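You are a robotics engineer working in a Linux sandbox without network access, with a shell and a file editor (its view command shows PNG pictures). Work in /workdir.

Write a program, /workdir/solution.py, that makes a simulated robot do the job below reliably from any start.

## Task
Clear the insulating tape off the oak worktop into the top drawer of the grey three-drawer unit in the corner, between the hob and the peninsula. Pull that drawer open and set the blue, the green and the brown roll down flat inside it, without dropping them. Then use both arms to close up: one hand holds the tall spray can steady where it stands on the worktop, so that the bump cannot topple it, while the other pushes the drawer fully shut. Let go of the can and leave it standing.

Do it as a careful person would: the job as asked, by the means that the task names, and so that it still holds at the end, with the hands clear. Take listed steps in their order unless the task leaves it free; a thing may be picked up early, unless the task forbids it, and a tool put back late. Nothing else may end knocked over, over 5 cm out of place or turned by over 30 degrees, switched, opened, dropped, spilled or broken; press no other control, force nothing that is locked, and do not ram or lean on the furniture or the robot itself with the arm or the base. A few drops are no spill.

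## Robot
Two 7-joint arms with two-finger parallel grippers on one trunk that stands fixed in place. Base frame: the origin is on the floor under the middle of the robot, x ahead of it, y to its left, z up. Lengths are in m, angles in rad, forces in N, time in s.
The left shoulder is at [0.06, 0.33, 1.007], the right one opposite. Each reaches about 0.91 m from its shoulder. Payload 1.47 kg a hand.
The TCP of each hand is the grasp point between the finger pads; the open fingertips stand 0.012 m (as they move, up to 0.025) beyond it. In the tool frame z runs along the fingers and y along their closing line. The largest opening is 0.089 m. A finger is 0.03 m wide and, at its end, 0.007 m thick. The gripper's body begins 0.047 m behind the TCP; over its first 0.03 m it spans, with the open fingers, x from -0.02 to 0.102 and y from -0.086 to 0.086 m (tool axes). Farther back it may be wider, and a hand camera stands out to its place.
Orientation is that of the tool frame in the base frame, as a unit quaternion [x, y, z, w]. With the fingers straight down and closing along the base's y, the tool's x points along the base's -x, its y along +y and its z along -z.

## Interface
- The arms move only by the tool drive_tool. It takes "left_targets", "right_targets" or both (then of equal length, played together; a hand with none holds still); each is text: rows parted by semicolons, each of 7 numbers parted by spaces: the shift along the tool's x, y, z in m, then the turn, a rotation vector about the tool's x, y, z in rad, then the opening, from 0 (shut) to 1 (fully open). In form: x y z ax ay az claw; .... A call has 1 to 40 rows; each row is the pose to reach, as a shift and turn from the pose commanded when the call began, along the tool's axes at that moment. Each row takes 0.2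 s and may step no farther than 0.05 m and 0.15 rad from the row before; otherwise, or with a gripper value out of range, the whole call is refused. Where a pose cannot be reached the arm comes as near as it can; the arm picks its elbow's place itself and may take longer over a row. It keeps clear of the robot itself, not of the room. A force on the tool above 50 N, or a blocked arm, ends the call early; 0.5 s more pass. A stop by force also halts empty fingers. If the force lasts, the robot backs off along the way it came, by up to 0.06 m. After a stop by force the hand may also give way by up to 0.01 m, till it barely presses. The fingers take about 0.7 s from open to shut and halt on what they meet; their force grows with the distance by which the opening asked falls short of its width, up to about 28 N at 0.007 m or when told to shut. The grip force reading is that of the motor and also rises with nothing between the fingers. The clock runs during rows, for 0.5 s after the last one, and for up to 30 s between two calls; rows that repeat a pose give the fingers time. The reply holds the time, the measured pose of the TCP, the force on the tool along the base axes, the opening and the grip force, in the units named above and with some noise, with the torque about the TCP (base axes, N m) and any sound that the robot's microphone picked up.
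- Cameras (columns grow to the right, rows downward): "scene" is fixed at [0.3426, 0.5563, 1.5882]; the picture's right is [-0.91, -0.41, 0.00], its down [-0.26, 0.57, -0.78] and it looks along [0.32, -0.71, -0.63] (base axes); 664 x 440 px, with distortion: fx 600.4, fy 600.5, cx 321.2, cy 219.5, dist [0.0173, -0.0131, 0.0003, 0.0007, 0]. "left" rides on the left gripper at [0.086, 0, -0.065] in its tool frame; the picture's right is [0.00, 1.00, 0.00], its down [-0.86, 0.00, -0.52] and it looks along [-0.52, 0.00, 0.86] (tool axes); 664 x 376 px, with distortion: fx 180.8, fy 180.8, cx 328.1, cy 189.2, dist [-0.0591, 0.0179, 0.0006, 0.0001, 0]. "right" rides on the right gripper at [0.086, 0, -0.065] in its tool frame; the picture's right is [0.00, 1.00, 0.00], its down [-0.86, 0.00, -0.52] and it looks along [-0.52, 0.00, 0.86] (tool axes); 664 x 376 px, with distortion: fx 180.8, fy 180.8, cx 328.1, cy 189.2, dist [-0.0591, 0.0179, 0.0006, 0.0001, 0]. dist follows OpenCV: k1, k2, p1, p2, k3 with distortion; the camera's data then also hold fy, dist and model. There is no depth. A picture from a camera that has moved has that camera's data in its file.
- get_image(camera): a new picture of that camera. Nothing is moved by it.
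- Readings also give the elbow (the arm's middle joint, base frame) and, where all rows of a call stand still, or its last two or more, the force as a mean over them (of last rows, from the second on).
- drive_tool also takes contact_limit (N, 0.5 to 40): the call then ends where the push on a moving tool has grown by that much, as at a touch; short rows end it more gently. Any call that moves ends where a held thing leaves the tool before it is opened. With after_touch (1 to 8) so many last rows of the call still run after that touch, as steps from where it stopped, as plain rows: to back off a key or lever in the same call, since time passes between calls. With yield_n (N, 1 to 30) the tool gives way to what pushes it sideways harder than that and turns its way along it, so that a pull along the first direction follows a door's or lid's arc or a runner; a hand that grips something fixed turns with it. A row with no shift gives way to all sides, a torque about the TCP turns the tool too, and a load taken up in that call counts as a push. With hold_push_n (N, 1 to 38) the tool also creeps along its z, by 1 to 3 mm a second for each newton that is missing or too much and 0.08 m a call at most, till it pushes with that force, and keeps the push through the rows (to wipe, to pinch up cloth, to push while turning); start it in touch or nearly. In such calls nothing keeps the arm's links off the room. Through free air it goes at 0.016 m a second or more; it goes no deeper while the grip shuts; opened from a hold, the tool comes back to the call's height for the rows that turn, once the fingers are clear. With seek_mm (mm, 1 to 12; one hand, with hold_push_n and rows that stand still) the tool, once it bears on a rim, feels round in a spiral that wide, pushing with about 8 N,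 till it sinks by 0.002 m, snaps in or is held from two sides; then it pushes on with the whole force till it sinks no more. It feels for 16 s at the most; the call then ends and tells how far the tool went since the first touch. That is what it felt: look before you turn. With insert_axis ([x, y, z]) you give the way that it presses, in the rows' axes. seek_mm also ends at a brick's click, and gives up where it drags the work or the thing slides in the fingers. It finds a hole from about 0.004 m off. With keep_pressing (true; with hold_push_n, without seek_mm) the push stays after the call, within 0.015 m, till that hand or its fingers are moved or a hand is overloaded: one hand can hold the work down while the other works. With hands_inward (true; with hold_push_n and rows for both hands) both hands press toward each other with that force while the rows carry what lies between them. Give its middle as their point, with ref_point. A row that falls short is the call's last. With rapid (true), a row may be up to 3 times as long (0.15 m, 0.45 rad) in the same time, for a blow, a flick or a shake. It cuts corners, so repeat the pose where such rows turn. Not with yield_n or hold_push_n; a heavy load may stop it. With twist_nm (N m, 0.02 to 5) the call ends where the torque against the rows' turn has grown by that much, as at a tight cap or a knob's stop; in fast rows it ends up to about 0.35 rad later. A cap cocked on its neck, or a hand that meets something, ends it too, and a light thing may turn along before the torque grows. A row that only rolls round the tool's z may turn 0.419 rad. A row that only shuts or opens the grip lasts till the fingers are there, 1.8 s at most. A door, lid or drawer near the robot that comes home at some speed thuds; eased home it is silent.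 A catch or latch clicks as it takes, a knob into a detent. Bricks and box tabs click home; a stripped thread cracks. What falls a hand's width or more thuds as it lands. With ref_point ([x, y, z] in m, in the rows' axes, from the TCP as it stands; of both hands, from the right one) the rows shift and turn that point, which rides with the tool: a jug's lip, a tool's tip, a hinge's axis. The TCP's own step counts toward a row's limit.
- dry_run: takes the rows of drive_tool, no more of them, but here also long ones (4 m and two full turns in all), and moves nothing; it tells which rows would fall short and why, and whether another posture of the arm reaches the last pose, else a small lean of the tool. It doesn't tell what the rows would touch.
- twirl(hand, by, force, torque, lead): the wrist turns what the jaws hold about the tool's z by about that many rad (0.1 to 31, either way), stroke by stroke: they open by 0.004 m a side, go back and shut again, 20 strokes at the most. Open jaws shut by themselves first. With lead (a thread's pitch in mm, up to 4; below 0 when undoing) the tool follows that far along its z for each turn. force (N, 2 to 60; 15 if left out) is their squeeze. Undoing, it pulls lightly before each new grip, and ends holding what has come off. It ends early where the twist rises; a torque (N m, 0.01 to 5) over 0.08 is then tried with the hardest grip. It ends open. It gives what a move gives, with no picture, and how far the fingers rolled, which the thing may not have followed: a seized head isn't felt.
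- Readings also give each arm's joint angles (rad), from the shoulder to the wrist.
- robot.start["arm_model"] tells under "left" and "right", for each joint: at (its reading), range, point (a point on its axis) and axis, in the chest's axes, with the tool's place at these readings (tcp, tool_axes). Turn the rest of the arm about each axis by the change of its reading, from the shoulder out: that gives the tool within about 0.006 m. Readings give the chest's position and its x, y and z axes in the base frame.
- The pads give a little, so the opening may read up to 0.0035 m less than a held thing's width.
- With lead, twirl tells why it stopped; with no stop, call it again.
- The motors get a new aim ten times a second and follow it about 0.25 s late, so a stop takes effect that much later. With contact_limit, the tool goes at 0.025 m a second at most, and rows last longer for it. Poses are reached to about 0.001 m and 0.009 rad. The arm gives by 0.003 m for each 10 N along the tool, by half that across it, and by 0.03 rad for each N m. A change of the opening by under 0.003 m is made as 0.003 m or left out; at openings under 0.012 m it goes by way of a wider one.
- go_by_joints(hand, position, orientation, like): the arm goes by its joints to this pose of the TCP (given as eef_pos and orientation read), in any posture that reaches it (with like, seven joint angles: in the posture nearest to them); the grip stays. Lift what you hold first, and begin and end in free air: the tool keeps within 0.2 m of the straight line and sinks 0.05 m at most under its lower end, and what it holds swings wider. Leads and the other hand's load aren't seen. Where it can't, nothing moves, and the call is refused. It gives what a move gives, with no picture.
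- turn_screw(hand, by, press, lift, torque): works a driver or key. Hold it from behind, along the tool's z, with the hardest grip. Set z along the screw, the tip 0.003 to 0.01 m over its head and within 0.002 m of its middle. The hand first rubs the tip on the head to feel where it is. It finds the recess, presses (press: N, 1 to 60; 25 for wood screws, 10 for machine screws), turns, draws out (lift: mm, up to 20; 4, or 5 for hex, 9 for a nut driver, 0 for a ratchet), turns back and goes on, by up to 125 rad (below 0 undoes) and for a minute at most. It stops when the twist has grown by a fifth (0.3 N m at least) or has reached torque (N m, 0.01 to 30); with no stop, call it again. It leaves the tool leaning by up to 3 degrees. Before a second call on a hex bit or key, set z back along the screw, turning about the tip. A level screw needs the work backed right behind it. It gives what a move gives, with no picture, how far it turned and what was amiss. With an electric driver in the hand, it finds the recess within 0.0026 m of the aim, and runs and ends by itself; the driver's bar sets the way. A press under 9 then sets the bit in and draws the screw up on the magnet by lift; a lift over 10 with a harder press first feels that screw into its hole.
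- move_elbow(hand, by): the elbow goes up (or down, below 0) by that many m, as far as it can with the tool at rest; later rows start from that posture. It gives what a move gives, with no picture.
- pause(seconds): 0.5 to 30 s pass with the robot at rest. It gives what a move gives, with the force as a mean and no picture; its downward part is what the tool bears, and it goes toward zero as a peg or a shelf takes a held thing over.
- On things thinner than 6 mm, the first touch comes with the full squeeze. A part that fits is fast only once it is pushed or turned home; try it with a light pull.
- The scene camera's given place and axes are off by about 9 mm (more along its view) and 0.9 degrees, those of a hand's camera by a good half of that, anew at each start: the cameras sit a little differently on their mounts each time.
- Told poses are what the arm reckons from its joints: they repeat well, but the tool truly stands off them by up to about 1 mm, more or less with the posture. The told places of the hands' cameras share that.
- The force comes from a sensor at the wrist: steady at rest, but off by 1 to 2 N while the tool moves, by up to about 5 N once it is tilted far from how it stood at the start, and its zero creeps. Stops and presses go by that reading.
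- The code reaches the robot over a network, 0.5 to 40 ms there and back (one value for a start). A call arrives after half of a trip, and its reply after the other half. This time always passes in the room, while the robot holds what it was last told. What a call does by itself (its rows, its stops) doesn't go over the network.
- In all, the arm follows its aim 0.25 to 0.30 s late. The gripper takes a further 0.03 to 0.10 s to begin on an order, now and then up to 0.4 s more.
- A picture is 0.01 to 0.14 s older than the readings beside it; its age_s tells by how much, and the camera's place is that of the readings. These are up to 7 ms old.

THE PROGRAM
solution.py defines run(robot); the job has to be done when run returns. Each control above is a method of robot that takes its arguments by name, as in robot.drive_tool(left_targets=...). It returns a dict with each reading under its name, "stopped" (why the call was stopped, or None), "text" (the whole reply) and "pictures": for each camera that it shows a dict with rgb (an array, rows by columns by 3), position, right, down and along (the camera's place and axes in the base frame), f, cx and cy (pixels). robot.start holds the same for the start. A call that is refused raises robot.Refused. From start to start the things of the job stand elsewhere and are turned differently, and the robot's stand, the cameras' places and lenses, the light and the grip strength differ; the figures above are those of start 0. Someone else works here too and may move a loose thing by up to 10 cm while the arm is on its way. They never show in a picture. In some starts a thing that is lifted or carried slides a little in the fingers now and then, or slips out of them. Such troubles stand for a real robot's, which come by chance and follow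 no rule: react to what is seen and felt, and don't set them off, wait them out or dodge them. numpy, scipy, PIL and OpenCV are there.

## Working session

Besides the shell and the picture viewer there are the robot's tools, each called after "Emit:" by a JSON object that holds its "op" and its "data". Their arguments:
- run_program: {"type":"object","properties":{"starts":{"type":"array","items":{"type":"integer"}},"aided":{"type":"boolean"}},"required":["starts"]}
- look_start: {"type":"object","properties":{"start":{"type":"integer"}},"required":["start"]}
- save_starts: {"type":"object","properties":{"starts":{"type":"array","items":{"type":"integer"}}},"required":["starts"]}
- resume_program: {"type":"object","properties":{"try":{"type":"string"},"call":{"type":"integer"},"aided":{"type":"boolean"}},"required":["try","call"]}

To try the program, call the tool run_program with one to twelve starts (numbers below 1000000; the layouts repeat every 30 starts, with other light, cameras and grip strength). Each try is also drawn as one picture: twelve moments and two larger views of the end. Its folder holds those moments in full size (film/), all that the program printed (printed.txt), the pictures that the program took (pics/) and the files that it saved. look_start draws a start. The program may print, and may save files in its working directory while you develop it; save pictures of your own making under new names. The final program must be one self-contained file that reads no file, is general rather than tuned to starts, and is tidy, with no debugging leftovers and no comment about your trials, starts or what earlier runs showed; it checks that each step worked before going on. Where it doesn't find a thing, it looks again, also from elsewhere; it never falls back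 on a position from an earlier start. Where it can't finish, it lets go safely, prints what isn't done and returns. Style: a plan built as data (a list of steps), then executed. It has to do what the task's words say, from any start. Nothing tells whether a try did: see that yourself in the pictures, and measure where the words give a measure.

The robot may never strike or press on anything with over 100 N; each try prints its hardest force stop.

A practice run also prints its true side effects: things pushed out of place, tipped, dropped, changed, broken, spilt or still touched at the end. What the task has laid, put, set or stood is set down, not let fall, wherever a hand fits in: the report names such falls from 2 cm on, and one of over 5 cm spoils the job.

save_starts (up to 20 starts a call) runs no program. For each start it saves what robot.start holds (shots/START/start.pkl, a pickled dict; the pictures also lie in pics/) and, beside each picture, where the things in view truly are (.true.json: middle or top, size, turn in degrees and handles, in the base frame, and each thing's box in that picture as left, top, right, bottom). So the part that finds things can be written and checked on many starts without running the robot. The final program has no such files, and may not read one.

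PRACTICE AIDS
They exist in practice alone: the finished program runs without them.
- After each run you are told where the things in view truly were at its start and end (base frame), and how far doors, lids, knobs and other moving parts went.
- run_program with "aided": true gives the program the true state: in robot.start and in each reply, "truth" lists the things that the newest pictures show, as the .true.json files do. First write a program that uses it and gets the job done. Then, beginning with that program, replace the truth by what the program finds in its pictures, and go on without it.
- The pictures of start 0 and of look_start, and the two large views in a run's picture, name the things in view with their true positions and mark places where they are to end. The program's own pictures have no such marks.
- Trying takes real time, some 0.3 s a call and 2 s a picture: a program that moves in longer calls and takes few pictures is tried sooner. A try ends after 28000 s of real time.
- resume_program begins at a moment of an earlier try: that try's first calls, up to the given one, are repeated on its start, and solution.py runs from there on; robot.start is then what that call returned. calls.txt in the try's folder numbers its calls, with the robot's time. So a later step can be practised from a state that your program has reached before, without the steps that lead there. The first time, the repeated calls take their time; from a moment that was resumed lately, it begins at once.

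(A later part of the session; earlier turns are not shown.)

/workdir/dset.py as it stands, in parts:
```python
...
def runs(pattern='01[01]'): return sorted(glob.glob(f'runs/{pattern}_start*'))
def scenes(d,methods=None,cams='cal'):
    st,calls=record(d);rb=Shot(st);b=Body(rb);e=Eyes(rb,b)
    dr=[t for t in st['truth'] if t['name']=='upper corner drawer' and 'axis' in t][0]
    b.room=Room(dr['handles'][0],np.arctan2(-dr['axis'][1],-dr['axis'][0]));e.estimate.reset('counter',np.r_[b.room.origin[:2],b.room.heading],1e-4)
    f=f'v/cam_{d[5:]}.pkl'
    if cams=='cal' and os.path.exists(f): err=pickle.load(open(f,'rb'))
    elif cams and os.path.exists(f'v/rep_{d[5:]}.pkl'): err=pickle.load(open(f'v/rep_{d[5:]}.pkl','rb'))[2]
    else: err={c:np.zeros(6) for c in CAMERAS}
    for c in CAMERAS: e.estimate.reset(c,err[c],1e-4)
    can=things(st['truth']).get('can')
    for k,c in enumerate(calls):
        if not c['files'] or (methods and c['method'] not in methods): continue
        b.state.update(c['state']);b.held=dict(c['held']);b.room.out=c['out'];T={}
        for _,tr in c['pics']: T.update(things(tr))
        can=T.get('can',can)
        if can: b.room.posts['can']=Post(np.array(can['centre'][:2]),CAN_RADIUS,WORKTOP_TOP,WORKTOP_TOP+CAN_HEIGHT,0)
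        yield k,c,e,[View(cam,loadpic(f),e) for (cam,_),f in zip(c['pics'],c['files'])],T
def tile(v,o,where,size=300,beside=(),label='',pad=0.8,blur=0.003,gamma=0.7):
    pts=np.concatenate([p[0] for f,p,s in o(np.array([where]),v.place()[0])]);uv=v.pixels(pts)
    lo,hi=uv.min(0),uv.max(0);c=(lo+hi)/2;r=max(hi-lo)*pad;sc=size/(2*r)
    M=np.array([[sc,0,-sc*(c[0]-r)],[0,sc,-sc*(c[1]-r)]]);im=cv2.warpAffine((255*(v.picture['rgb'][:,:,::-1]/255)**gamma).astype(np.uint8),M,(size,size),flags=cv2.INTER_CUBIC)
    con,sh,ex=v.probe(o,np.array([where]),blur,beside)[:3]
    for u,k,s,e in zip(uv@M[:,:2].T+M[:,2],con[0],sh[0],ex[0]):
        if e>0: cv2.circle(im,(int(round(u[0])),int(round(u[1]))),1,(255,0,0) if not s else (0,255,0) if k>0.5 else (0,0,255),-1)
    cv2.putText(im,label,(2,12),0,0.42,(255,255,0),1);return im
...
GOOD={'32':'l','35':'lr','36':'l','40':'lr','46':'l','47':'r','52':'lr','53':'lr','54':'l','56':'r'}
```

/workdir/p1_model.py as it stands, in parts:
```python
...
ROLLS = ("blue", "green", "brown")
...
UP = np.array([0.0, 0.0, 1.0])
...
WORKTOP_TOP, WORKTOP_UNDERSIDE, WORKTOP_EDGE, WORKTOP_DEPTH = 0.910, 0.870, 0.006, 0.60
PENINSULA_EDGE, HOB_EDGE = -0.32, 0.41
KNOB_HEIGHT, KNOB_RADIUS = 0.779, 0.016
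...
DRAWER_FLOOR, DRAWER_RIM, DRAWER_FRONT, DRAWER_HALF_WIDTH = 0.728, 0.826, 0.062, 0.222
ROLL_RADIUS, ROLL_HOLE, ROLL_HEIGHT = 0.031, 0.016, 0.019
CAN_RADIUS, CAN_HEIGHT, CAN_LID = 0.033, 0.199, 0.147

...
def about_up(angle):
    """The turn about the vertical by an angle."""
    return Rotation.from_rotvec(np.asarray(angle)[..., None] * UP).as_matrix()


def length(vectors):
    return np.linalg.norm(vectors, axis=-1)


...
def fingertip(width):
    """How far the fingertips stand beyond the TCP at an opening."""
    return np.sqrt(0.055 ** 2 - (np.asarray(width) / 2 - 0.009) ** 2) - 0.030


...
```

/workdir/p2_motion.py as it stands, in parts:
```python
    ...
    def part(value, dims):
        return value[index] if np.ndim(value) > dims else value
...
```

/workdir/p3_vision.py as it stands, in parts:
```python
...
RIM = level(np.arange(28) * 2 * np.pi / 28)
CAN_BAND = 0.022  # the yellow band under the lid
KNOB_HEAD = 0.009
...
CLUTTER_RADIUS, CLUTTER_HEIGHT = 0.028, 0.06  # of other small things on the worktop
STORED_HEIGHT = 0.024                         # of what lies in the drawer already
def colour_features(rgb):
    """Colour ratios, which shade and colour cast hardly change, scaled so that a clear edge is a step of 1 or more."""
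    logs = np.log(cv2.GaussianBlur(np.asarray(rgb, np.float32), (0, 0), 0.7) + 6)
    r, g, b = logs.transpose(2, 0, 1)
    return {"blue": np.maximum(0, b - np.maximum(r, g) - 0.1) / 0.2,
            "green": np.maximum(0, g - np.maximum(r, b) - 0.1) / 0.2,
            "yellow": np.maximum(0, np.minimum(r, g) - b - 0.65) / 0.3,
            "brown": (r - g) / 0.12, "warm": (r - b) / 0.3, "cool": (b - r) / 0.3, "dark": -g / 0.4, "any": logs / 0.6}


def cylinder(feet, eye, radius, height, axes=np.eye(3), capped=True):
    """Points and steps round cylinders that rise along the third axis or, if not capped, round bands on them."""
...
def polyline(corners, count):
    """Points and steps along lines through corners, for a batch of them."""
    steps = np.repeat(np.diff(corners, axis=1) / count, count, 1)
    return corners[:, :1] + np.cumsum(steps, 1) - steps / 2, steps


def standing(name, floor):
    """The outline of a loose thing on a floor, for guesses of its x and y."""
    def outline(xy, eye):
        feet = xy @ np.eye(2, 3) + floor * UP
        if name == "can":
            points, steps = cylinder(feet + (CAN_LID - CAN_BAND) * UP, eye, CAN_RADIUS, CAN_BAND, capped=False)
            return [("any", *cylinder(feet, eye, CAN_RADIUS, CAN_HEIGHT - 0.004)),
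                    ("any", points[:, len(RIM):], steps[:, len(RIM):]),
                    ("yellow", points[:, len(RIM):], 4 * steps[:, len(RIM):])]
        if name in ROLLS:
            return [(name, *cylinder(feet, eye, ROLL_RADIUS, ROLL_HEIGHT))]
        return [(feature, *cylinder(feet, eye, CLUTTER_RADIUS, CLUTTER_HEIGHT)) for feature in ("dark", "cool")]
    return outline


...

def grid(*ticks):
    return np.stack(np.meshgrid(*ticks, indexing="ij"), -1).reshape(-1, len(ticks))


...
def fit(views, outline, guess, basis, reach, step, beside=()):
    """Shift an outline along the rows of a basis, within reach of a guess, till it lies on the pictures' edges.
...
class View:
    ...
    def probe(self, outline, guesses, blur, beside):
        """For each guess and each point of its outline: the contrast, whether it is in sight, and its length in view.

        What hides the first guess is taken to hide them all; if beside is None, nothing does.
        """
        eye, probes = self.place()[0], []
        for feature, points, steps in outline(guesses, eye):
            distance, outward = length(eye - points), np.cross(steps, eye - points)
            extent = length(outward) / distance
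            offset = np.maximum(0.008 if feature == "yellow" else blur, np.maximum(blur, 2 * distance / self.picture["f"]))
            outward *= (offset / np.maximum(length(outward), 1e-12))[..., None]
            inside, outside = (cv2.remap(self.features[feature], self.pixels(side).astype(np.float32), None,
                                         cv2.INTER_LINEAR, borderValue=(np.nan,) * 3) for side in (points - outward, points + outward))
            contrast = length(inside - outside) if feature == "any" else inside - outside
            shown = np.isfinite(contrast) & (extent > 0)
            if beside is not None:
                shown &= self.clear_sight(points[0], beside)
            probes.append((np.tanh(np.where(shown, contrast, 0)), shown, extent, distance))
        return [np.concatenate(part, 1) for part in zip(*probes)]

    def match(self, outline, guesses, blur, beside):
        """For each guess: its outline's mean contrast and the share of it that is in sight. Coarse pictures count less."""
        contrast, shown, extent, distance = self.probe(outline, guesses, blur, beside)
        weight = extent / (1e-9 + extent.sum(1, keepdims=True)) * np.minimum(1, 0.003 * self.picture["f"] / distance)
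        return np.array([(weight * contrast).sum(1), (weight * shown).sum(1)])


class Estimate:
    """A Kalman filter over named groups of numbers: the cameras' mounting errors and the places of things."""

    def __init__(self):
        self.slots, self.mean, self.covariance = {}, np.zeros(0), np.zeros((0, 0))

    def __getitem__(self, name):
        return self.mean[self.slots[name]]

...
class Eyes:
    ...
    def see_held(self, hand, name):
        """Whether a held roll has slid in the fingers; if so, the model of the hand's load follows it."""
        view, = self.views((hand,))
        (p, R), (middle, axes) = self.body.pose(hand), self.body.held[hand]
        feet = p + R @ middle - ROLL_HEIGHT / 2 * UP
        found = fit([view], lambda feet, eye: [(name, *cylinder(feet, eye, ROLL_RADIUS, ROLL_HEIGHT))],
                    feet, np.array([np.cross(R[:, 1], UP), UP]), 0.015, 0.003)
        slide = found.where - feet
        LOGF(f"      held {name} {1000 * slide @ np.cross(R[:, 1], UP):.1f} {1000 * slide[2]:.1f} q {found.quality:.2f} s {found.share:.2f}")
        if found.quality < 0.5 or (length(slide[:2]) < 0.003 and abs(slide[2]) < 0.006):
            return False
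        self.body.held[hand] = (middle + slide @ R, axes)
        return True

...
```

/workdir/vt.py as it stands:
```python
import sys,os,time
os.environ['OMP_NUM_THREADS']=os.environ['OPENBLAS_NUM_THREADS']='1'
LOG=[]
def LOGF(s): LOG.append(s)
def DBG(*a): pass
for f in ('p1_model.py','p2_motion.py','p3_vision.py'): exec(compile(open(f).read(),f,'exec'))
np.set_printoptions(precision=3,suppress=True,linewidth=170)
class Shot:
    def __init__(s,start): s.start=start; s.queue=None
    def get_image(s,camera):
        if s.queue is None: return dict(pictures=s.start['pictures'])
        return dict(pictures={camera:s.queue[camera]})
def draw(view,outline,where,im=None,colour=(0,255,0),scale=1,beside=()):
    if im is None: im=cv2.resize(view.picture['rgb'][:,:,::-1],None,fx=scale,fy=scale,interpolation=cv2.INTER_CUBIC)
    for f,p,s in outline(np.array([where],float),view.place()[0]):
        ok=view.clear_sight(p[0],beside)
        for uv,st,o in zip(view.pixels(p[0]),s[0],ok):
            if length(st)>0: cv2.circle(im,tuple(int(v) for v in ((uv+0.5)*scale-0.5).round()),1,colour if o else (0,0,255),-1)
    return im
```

View /workdir/v/a.png

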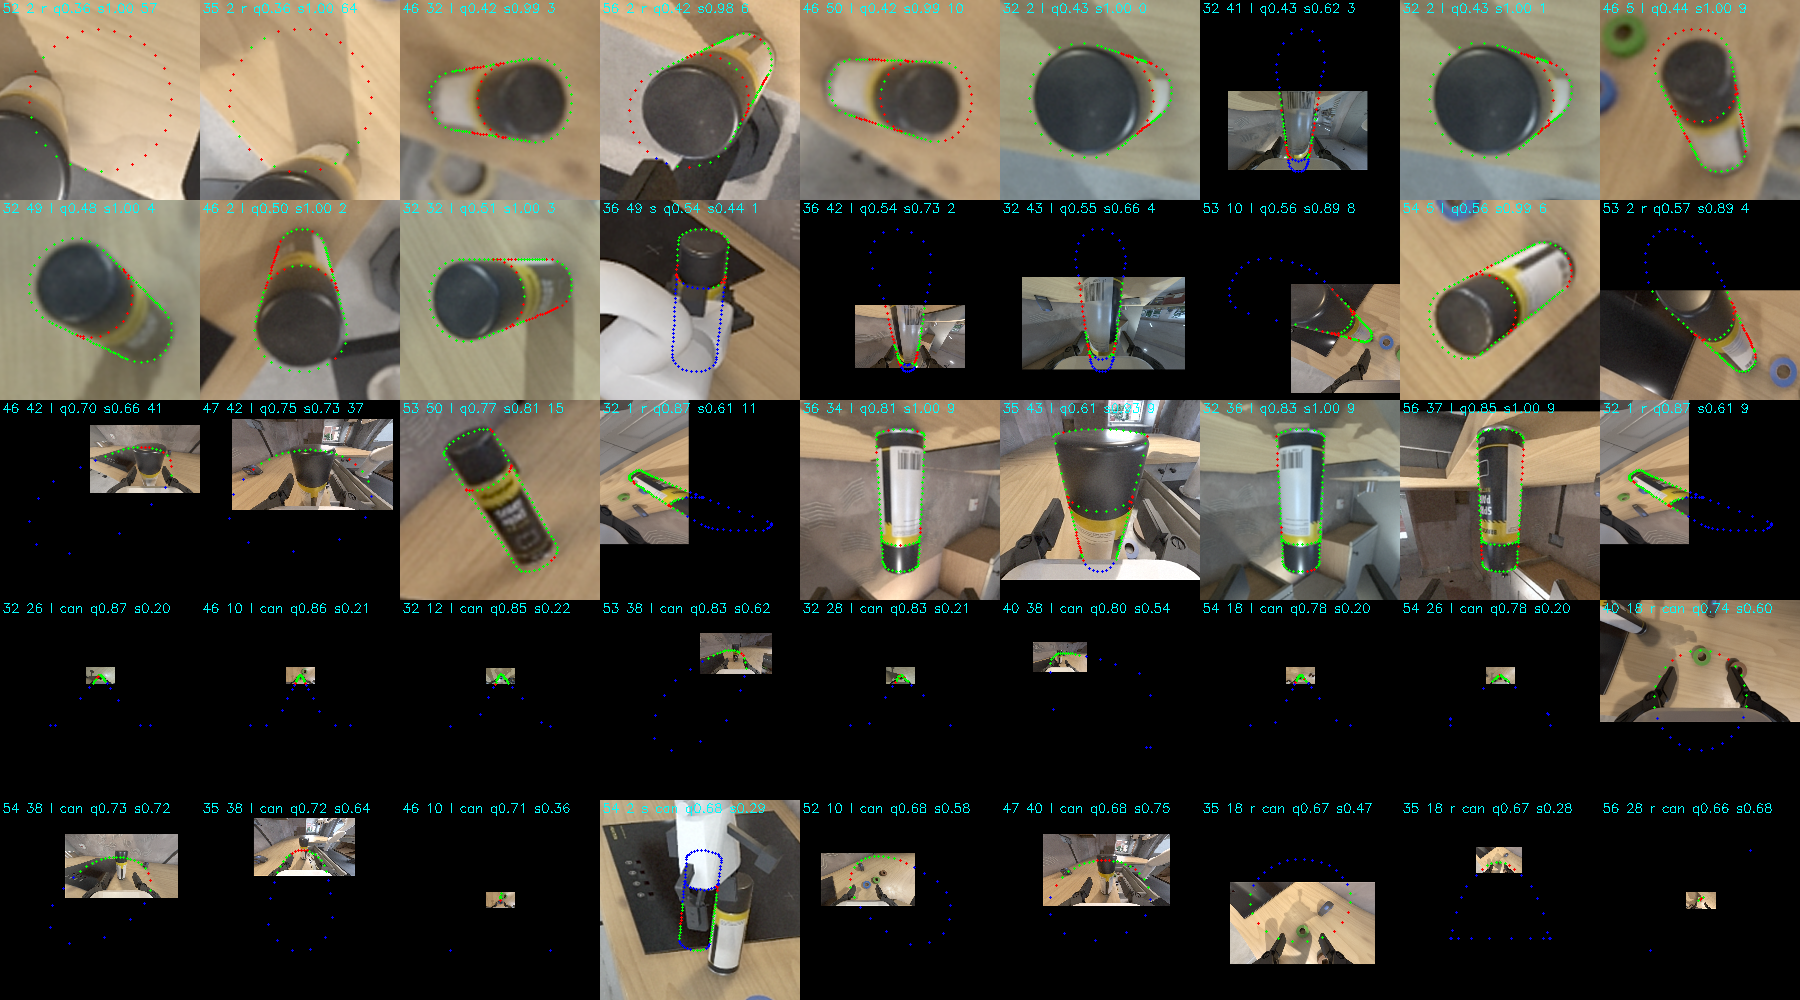

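```bash
cd /workdir && python - <<'E'
s=open('p3_vision.py').read()
def rep(a,b):
    global s
    assert s.count(a)==1,(s.count(a),a); s=s.replace(a,b)
a=s.index("def standing(");b=s.index("def grid(")
s=s[:a]+'''def can_outline(feet, eye):
    """The can's whole outline with the lid's lower edge, and the top of its yellow band unless seen too steeply."""
    whole, band = cylinder(feet, eye, CAN_RADIUS, CAN_HEIGHT - CAN_ROUNDING), cylinder(feet + (CAN_LID - CAN_BAND) * UP, eye, CAN_RADIUS, CAN_BAND, capped=False)
    points, steps = (part[:, len(RIM):] for part in band)
    sight = eye - feet - CAN_LID * UP
    aside = length(sight[:, :2]) > CAN_RADIUS + 0.03 + 0.5 * np.abs(sight[:, 2])
    return [("any", np.concatenate([whole[0], points], 1), np.concatenate([whole[1], steps], 1)),
            ("yellow", points, steps * aside[:, None, None])]


def standing(name, floor):
    """The outline of a loose thing on a floor, for guesses of its x and y."""
    def outline(xy, eye):
        feet = xy @ np.eye(2, 3) + floor * UP
        if name == "can":
            return can_outline(feet, eye)
        if name in ROLLS:
            return [(name, *cylinder(feet, eye, ROLL_RADIUS, ROLL_HEIGHT))]
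        return [(feature, *cylinder(feet, eye, CLUTTER_RADIUS, CLUTTER_HEIGHT)) for feature in ("dark", "cool")]
    return outline


def stored_outline(guesses, eye):
    """The outline of a round thing on the drawer's grey floor, for guesses of its x, y and radius."""
    feet = guesses[:, :2] @ np.eye(2, 3) + DRAWER_FLOOR * UP
    return [("warm", *cylinder(feet, eye, guesses[:, 2], STORED_HEIGHT))]


def edges_outline(*which):
    """Where the wood of the worktop (0) and the peninsula (1) ends, for guesses of the counter's origin and heading."""
    corner = (WORKTOP_EDGE, PENINSULA_EDGE, 0.0)
    lines = np.array([[(WORKTOP_EDGE, 0.9, 0.0), corner], [corner, (-0.9, PENINSULA_EDGE, 0.0)]])

    def outline(guesses, eye):
        origin, axes = guesses[:, :3], about_up(guesses[:, 3])
        face_shows = (np.einsum("na,nab->nb", eye - origin, axes) - corner) * (-1, 1, 0) > 0
        heights = np.where(face_shows, WORKTOP_UNDERSIDE, WORKTOP_TOP)
        edges = [polyline((origin + heights[:, k, None] * UP)[:, None] + lines[k] @ np.swapaxes(axes, 1, 2), 36) for k in which]
        return [("warm", *np.concatenate(edges, 2))]
    return outline


def knob_outline(heading, out):
    """The outline of the drawer's knob, for guesses of the counter's origin."""
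    axes = about_up(heading) @ np.array([(0, 0, -1), (1, 0, 0), (0, -1, 0)])

    def outline(guesses, eye):
        feet = guesses[:, :3] + KNOB_HEIGHT * UP + (out - KNOB_HEAD * 0.6) * axes[:, 2]
        return [("dark", *cylinder(feet, eye, KNOB_RADIUS, KNOB_HEAD, axes))]
    return outline


def fingers_outline(p, R, width):
    """The outlines of both fingers' ends, for guesses of a shift along the tool's axes."""
    inner, outer, tip = width / 2, width / 2 + 0.007, fingertip(width) - 0.0007
    corners = np.array([(0.0138, outer, tip - 0.015), (0.0138, outer, tip), (0.0138, inner, tip),
                        (-0.015, inner, tip), (-0.015, inner, tip - 0.015)])
    return lambda shifts, eye: [("dark", *polyline((corners[::side] * (1, side, 1) + shifts[:, None]) @ R.T + p, 8))
                                for side in (1, -1)]


'''+s[b:]
rep("CAN_BAND = 0.022  # the yellow band under the lid","CAN_BAND, CAN_ROUNDING = 0.022, 0.003  # of the yellow band under the lid, and of the lid's top")
rep('''        """For each guess and each point of its outline: the contrast, whether it is in sight, and its length in view.
''','''        """For each part of an outline, guess and point: the contrast, whether it is in sight, its length and distance.
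''')
rep("        return [np.concatenate(part, 1) for part in zip(*probes)]\n","        return probes\n")
a=s.index("        \"\"\"For each guess: its outline's mean");b=s.index("class Estimate")
s=s[:a]+'''        """For each guess: the share of its outline in sight times its mean contrast, and that share.

        All parts count alike, the most hidden one sets the share, and coarse pictures count less.
        """
        means, shares = [], []
        for contrast, shown, extent, distance in self.probe(outline, guesses, blur, beside):
            weight = shown * extent * np.minimum(1, 0.003 * self.picture["f"] / distance)
            means.append((weight * contrast).sum(1) / (1e-9 + weight.sum(1)))
            shares.append(weight.sum(1) / (1e-9 + extent.sum(1)))
        return np.array([np.mean(means, 0) * np.min(shares, 0), np.min(shares, 0)])


'''+s[b:]
open('p3_vision.py','w').write(s)
s=open('dset.py').read()
rep("con,sh,ex=v.probe(o,np.array([where]),blur,beside)[:3]","con,sh,ex,_=[np.concatenate(x,1) for x in zip(*v.probe(o,np.array([where]),blur,beside))]")
rep("np.r_[b.room.origin[:2],b.room.heading],1e-4","np.r_[b.room.origin,b.room.heading],1e-4")
open('dset.py','w').write(s)
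E
cat > t_can3.py <<'E'
from dset import *
import dset,vt,copy
V=[]
for d in runs('010'):
    last={}
    for k,c,e,views,T in scenes(d,('look','see_drawer')):
        if 'can' not in T: continue
        xy=np.array(T['can']['centre'][:2])
        for v in views:
            if v.camera in last and length(last[v.camera]-v.picture['position'])<0.003: continue
            last[v.camera]=v.picture['position'];dist=length(np.r_[xy,1]-v.picture['position'])
            if v.camera[0] in GOOD[d[-2:]] and dist<0.55 and v.match(standing('can',WORKTOP_TOP),xy[None],0.003,('can',))[1,0]>0.6:
                v.eyes=copy.copy(e);v.eyes.body=copy.copy(e.body);v.eyes.body.room=copy.deepcopy(e.body.room);V.append((v,xy,dist,v.picture['down'][2]>0.3))
print(len(V))
def ev(**kw):
    old={k:getattr(vt,k) for k in kw}
    for k,x in kw.items(): setattr(vt,k,x)
    E=[]
    for v,xy,dist,ud in V:
        f=fit([v],standing('can',WORKTOP_TOP),xy+(0.002,-0.001),np.eye(2),0.012,0.006,('can',));u=xy-v.picture['position'][:2];u/=length(u);e=1e3*(f.where-xy)
        E.append((e@u,e@(-u[1],u[0]),f.quality,dist,ud))
    E=np.array(E);out=str(kw)
    for lab,m in(('near',(E[:,3]<0.3)&(E[:,4]==0)),('ud',(E[:,3]<0.3)&(E[:,4]==1)),('far',E[:,3]>=0.3)):
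        out+=f' | {lab} {m.sum()} d {E[m,0].mean():.1f}±{E[m,0].std():.1f} l±{E[m,1].std():.1f} q{np.percentile(E[m,2],5):.2f}'
    print(out)
    for k,x in old.items(): setattr(vt,k,x)
ev()
for kw in eval(sys.argv[1]): ev(**kw)
E
time python t_can3.py "[dict(CAN_ROUNDING=0.001),dict(CAN_ROUNDING=0.005),dict(CAN_LID=0.145),dict(CAN_LID=0.143),dict(CAN_RADIUS=0.032),dict(CAN_RADIUS=0.032,CAN_ROUNDING=0.001),dict(CAN_RADIUS=0.0325,CAN_ROUNDING=0.002,CAN_LID=0.146)]"
```

```text
61
{} | near 31 d 2.2±1.5 l±0.7 q0.62 | ud 18 d 4.1±1.9 l±1.5 q0.66 | far 12 d 1.6±3.7 l±1.9 q0.56
{'CAN_ROUNDING': 0.001} | near 31 d 2.2±1.5 l±0.7 q0.61 | ud 18 d 4.3±2.1 l±2.1 q0.64 | far 12 d 1.3±3.5 l±1.6 q0.56
{'CAN_ROUNDING': 0.005} | near 31 d 2.5±1.5 l±0.7 q0.61 | ud 18 d 3.4±2.2 l±2.0 q0.66 | far 12 d 1.9±3.1 l±1.7 q0.57
{'CAN_LID': 0.145} | near 31 d 2.8±1.6 l±0.6 q0.62 | ud 18 d 2.1±3.0 l±1.9 q0.64 | far 12 d 4.0±3.3 l±1.9 q0.57
{'CAN_LID': 0.143} | near 31 d 5.0±1.6 l±1.0 q0.64 | ud 18 d 0.3±4.6 l±2.0 q0.59 | far 12 d 5.2±2.9 l±1.9 q0.57
{'CAN_RADIUS': 0.032} | near 31 d 0.2±2.0 l±0.8 q0.63 | ud 18 d 2.2±1.9 l±1.4 q0.67 | far 12 d 0.9±3.1 l±2.1 q0.58
{'CAN_RADIUS': 0.032, 'CAN_ROUNDING': 0.001} | near 31 d -0.0±2.0 l±0.8 q0.62 | ud 18 d 2.4±1.8 l±1.4 q0.66 | far 12 d 0.0±2.9 l±2.1 q0.57
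{'CAN_RADIUS': 0.0325, 'CAN_ROUNDING': 0.002, 'CAN_LID': 0.146} | near 31 d 1.4±1.5 l±0.8 q0.62 | ud 18 d 2.4±2.3 l±1.6 q0.65 | far 12 d 2.0±3.3 l±1.8 q0.57
real	0m19.362s
user	0m18.466s
sys	0m0.815s
```

```bash
cd /workdir && sed -i 's/CAN_RADIUS, CAN_HEIGHT, CAN_LID = 0.033,/CAN_RADIUS, CAN_HEIGHT, CAN_LID = 0.0325,/' p1_model.py && python t_q.py can && cp v/a.png v/b.png && time python t_q.py blue,green,brown
```

```text
can 0.91 0.0012 43 q [0.57 0.62 0.67 0.73] err [2.6 6.2 7.7] false [0.34 0.33 0.31 0.31 0.29]
can 0.91 0.003 209 q [0.59 0.65 0.69 0.72] err [2.  4.1 8.1] false [0.41 0.39 0.38 0.36 0.35]
can 0.91 1 46 q [0.35 0.43 0.53 0.66] err [ 6.1 12.8 23.7] false [0.39 0.38 0.34 0.31 0.29]
blue 0.91 0.0012 26 q [0.64 0.66 0.83 0.92] err [0.8 2.  3.2] false [0.4  0.37 0.  ]
blue 0.91 0.003 85 q [0.65 0.83 0.92 0.95] err [0.9 2.6 5.2] false [0.68 0.56 0.55 0.53 0.46]
blue 0.91 1 36 q [0.42 0.56 0.82 0.89] err [ 2.2  7.1 23. ] false [0.44 0.44 0.43 0.43 0.4 ]
blue 0.728 0.003 119 q [0.11 0.2  0.9  0.96] err [1.2 2.6 4.9] false [0]
blue 0.728 1 20 q [0.23 0.33 0.67 0.85] err [2.4 4.5 5.7] false [0]
green 0.91 0.0012 27 q [0.43 0.49 0.62 0.74] err [1.1 3.2 4.4] false [0]
green 0.91 0.003 132 q [0.52 0.64 0.73 0.86] err [0.6 2.8 6.3] false [0]
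green 0.91 1 43 q [0.15 0.27 0.58 0.7 ] err [ 2.7  6.9 14.4] false [0]
green 0.728 0.003 69 q [0.53 0.71 0.84 0.9 ] err [1.5 2.9 4.7] false [0]
green 0.728 1 20 q [0.1  0.15 0.37 0.61] err [4.1 8.6 9.6] false [0]
brown 0.91 0.0012 27 q [0.47 0.55 0.71 0.8 ] err [ 0.8  1.7 10.3] false [0.96 0.89 0.82 0.7  0.68]
brown 0.91 0.003 168 q [0.19 0.87 0.92 0.93] err [ 1.1  2.3 19.5] false [0.96 0.81 0.76 0.72 0.72]
brown 0.91 1 37 q [0.77 0.79 0.86 0.89] err [2.3 5.2 9.9] false [0.83 0.81 0.78 0.71 0.68]
brown 0.728 0.003 38 q [0.72 0.83 0.97 0.98] err [0.9 2.1 2.9] false [0.92 0.81 0.8  0.8  0.78]
brown 0.728 1 24 q [0.76 0.78 0.83 0.91] err [ 1.7  6.9 10.7] false [0.79 0.74 0.74 0.71 0.68]
real	1m37.715s
user	2m58.426s
sys	0m1.921s
```

View /workdir/v/a.png

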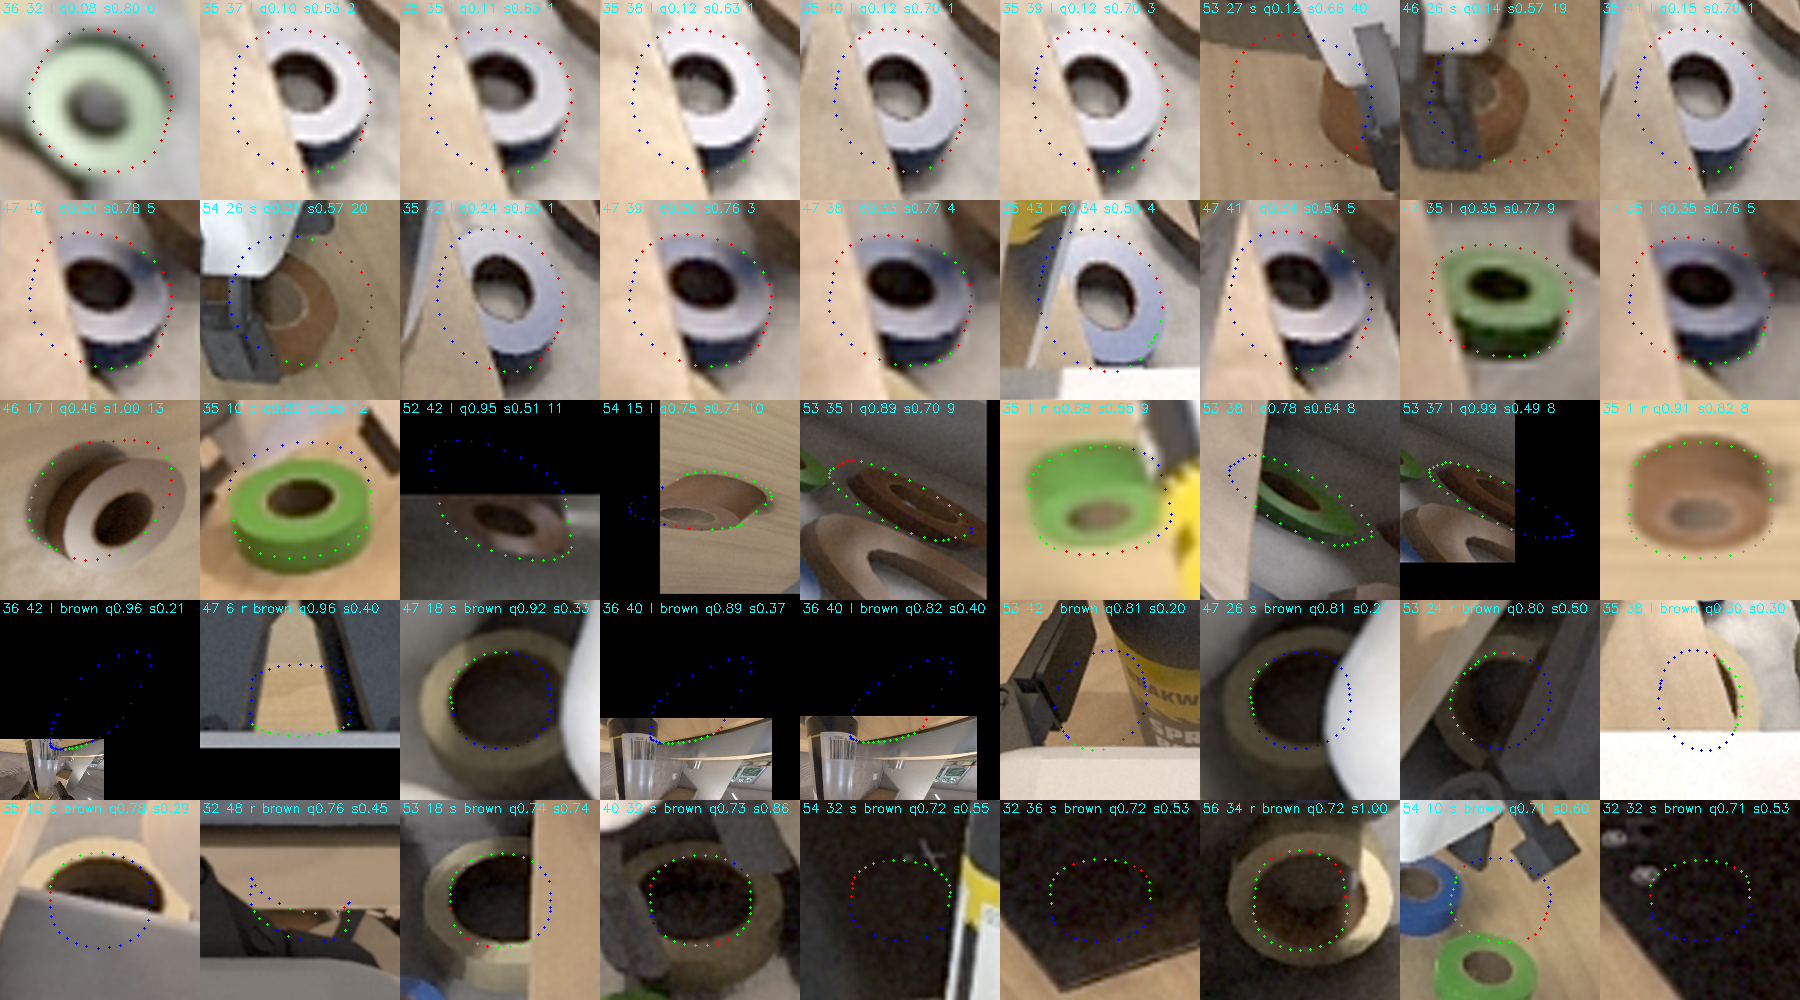

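```bash
cd /workdir && python - <<'E'
s=open('p3_vision.py').read()
def rep(a,b):
    global s
    assert s.count(a)==1,(s.count(a),a); s=s.replace(a,b)
rep('''def standing(name, floor):''','''def roll_outline(name, feet, eye):
    """A lying roll's whole outline in its colour, and the rim of its hole."""
    return [(name, *cylinder(feet, eye, ROLL_RADIUS, ROLL_HEIGHT)), ("any", *cylinder(feet + ROLL_HEIGHT * UP, eye, ROLL_HOLE, 0.0))]


def standing(name, floor):''')
rep("            return [(name, *cylinder(feet, eye, ROLL_RADIUS, ROLL_HEIGHT))]\n        return [(feature","            return roll_outline(name, feet, eye)\n        return [(feature")
rep("lambda feet, eye: [(name, *cylinder(feet, eye, ROLL_RADIUS, ROLL_HEIGHT))],","lambda feet, eye: roll_outline(name, feet, eye),")
rep("return np.array([np.mean(means, 0) * np.min(shares, 0), np.min(shares, 0)])","share = np.min(shares, 0)\n        return np.array([share * np.prod(np.maximum(means, 0.001), 0) ** (1 / len(means)), share])")
rep("All parts count alike, the most","Every part has to show, the most")
rep('b - np.maximum(r, g) - 0.1) / 0.2,','b - np.maximum(r, g) - 0.08) / 0.14,')
rep('g - np.maximum(r, b) - 0.1) / 0.2,','g - np.maximum(r, b) - 0.05) / 0.14,')
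rep('"any": logs / 0.6','"any": logs / 0.5')
open('p3_vision.py','w').write(s)
E
sed -i 's/ROLL_HEIGHT = 0.031, 0.016, 0.019/ROLL_HEIGHT = 0.031, 0.0165, 0.019/' p1_model.py; python t_q.py can && cp v/a.png v/b.png && time python t_q.py blue,green,brown
```

```text
can 0.91 0.0012 43 q [0.57 0.62 0.68 0.73] err [2.8 6.2 9. ] false [0]
can 0.91 0.003 209 q [0.52 0.62 0.69 0.72] err [2.5 5.1 8.1] false [0.33 0.31 0.  ]
can 0.91 1 46 q [0.03 0.03 0.43 0.63] err [ 7.  18.7 30.8] false [0]
blue 0.91 0.0012 26 q [0.9  0.91 0.95 0.98] err [0.8 1.8 2.3] false [0.43 0.37 0.32 0.3  0.  ]
blue 0.91 0.003 84 q [0.89 0.95 0.97 0.98] err [1.1 3.1 4.7] false [0.64 0.57 0.55 0.55 0.55]
blue 0.91 1 32 q [0.66 0.77 0.87 0.91] err [ 2.9  5.6 18.1] false [0.72 0.7  0.63 0.61 0.61]
blue 0.728 0.003 117 q [0.38 0.49 0.96 0.97] err [1.5 2.6 4.8] false [0.28 0.  ]
blue 0.728 1 20 q [0.62 0.67 0.87 0.95] err [ 3.2  5.9 13.3] false [0.38 0.3  0.29 0.  ]
green 0.91 0.0012 27 q [0.72 0.76 0.87 0.95] err [0.9 2.1 3.5] false [0]
green 0.91 0.003 127 q [0.86 0.88 0.9  0.92] err [0.8 1.5 5. ] false [0.42 0.38 0.34 0.3  0.  ]
green 0.91 1 43 q [0.55 0.67 0.79 0.87] err [ 3.2  8.5 16.4] false [0]
green 0.728 0.003 68 q [0.78 0.86 0.92 0.94] err [1.5 2.9 3.3] false [0.26 0.25 0.  ]
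green 0.728 1 19 q [0.64 0.71 0.77 0.9 ] err [5.  9.4 9.5] false [0.35 0.  ]
brown 0.91 0.0012 27 q [0.74 0.75 0.83 0.86] err [1.1 1.8 2.3] false [0.64 0.62 0.49 0.49 0.49]
brown 0.91 0.003 155 q [0.69 0.7  0.73 0.77] err [2.3 3.8 4.6] false [0.89 0.87 0.8  0.74 0.72]
brown 0.91 1 37 q [0.75 0.75 0.8  0.87] err [ 5.  13.  18.3] false [0.87 0.77 0.74 0.74 0.68]
brown 0.728 0.003 38 q [0.78 0.79 0.82 0.85] err [1.6 3.8 4.1] false [0.82 0.79 0.78 0.73 0.69]
brown 0.728 1 24 q [0.78 0.8  0.82 0.92] err [ 4.   9.5 10.6] false [0.86 0.86 0.84 0.8  0.8 ]
real	3m5.839s
user	5m40.385s
sys	0m3.691s
```

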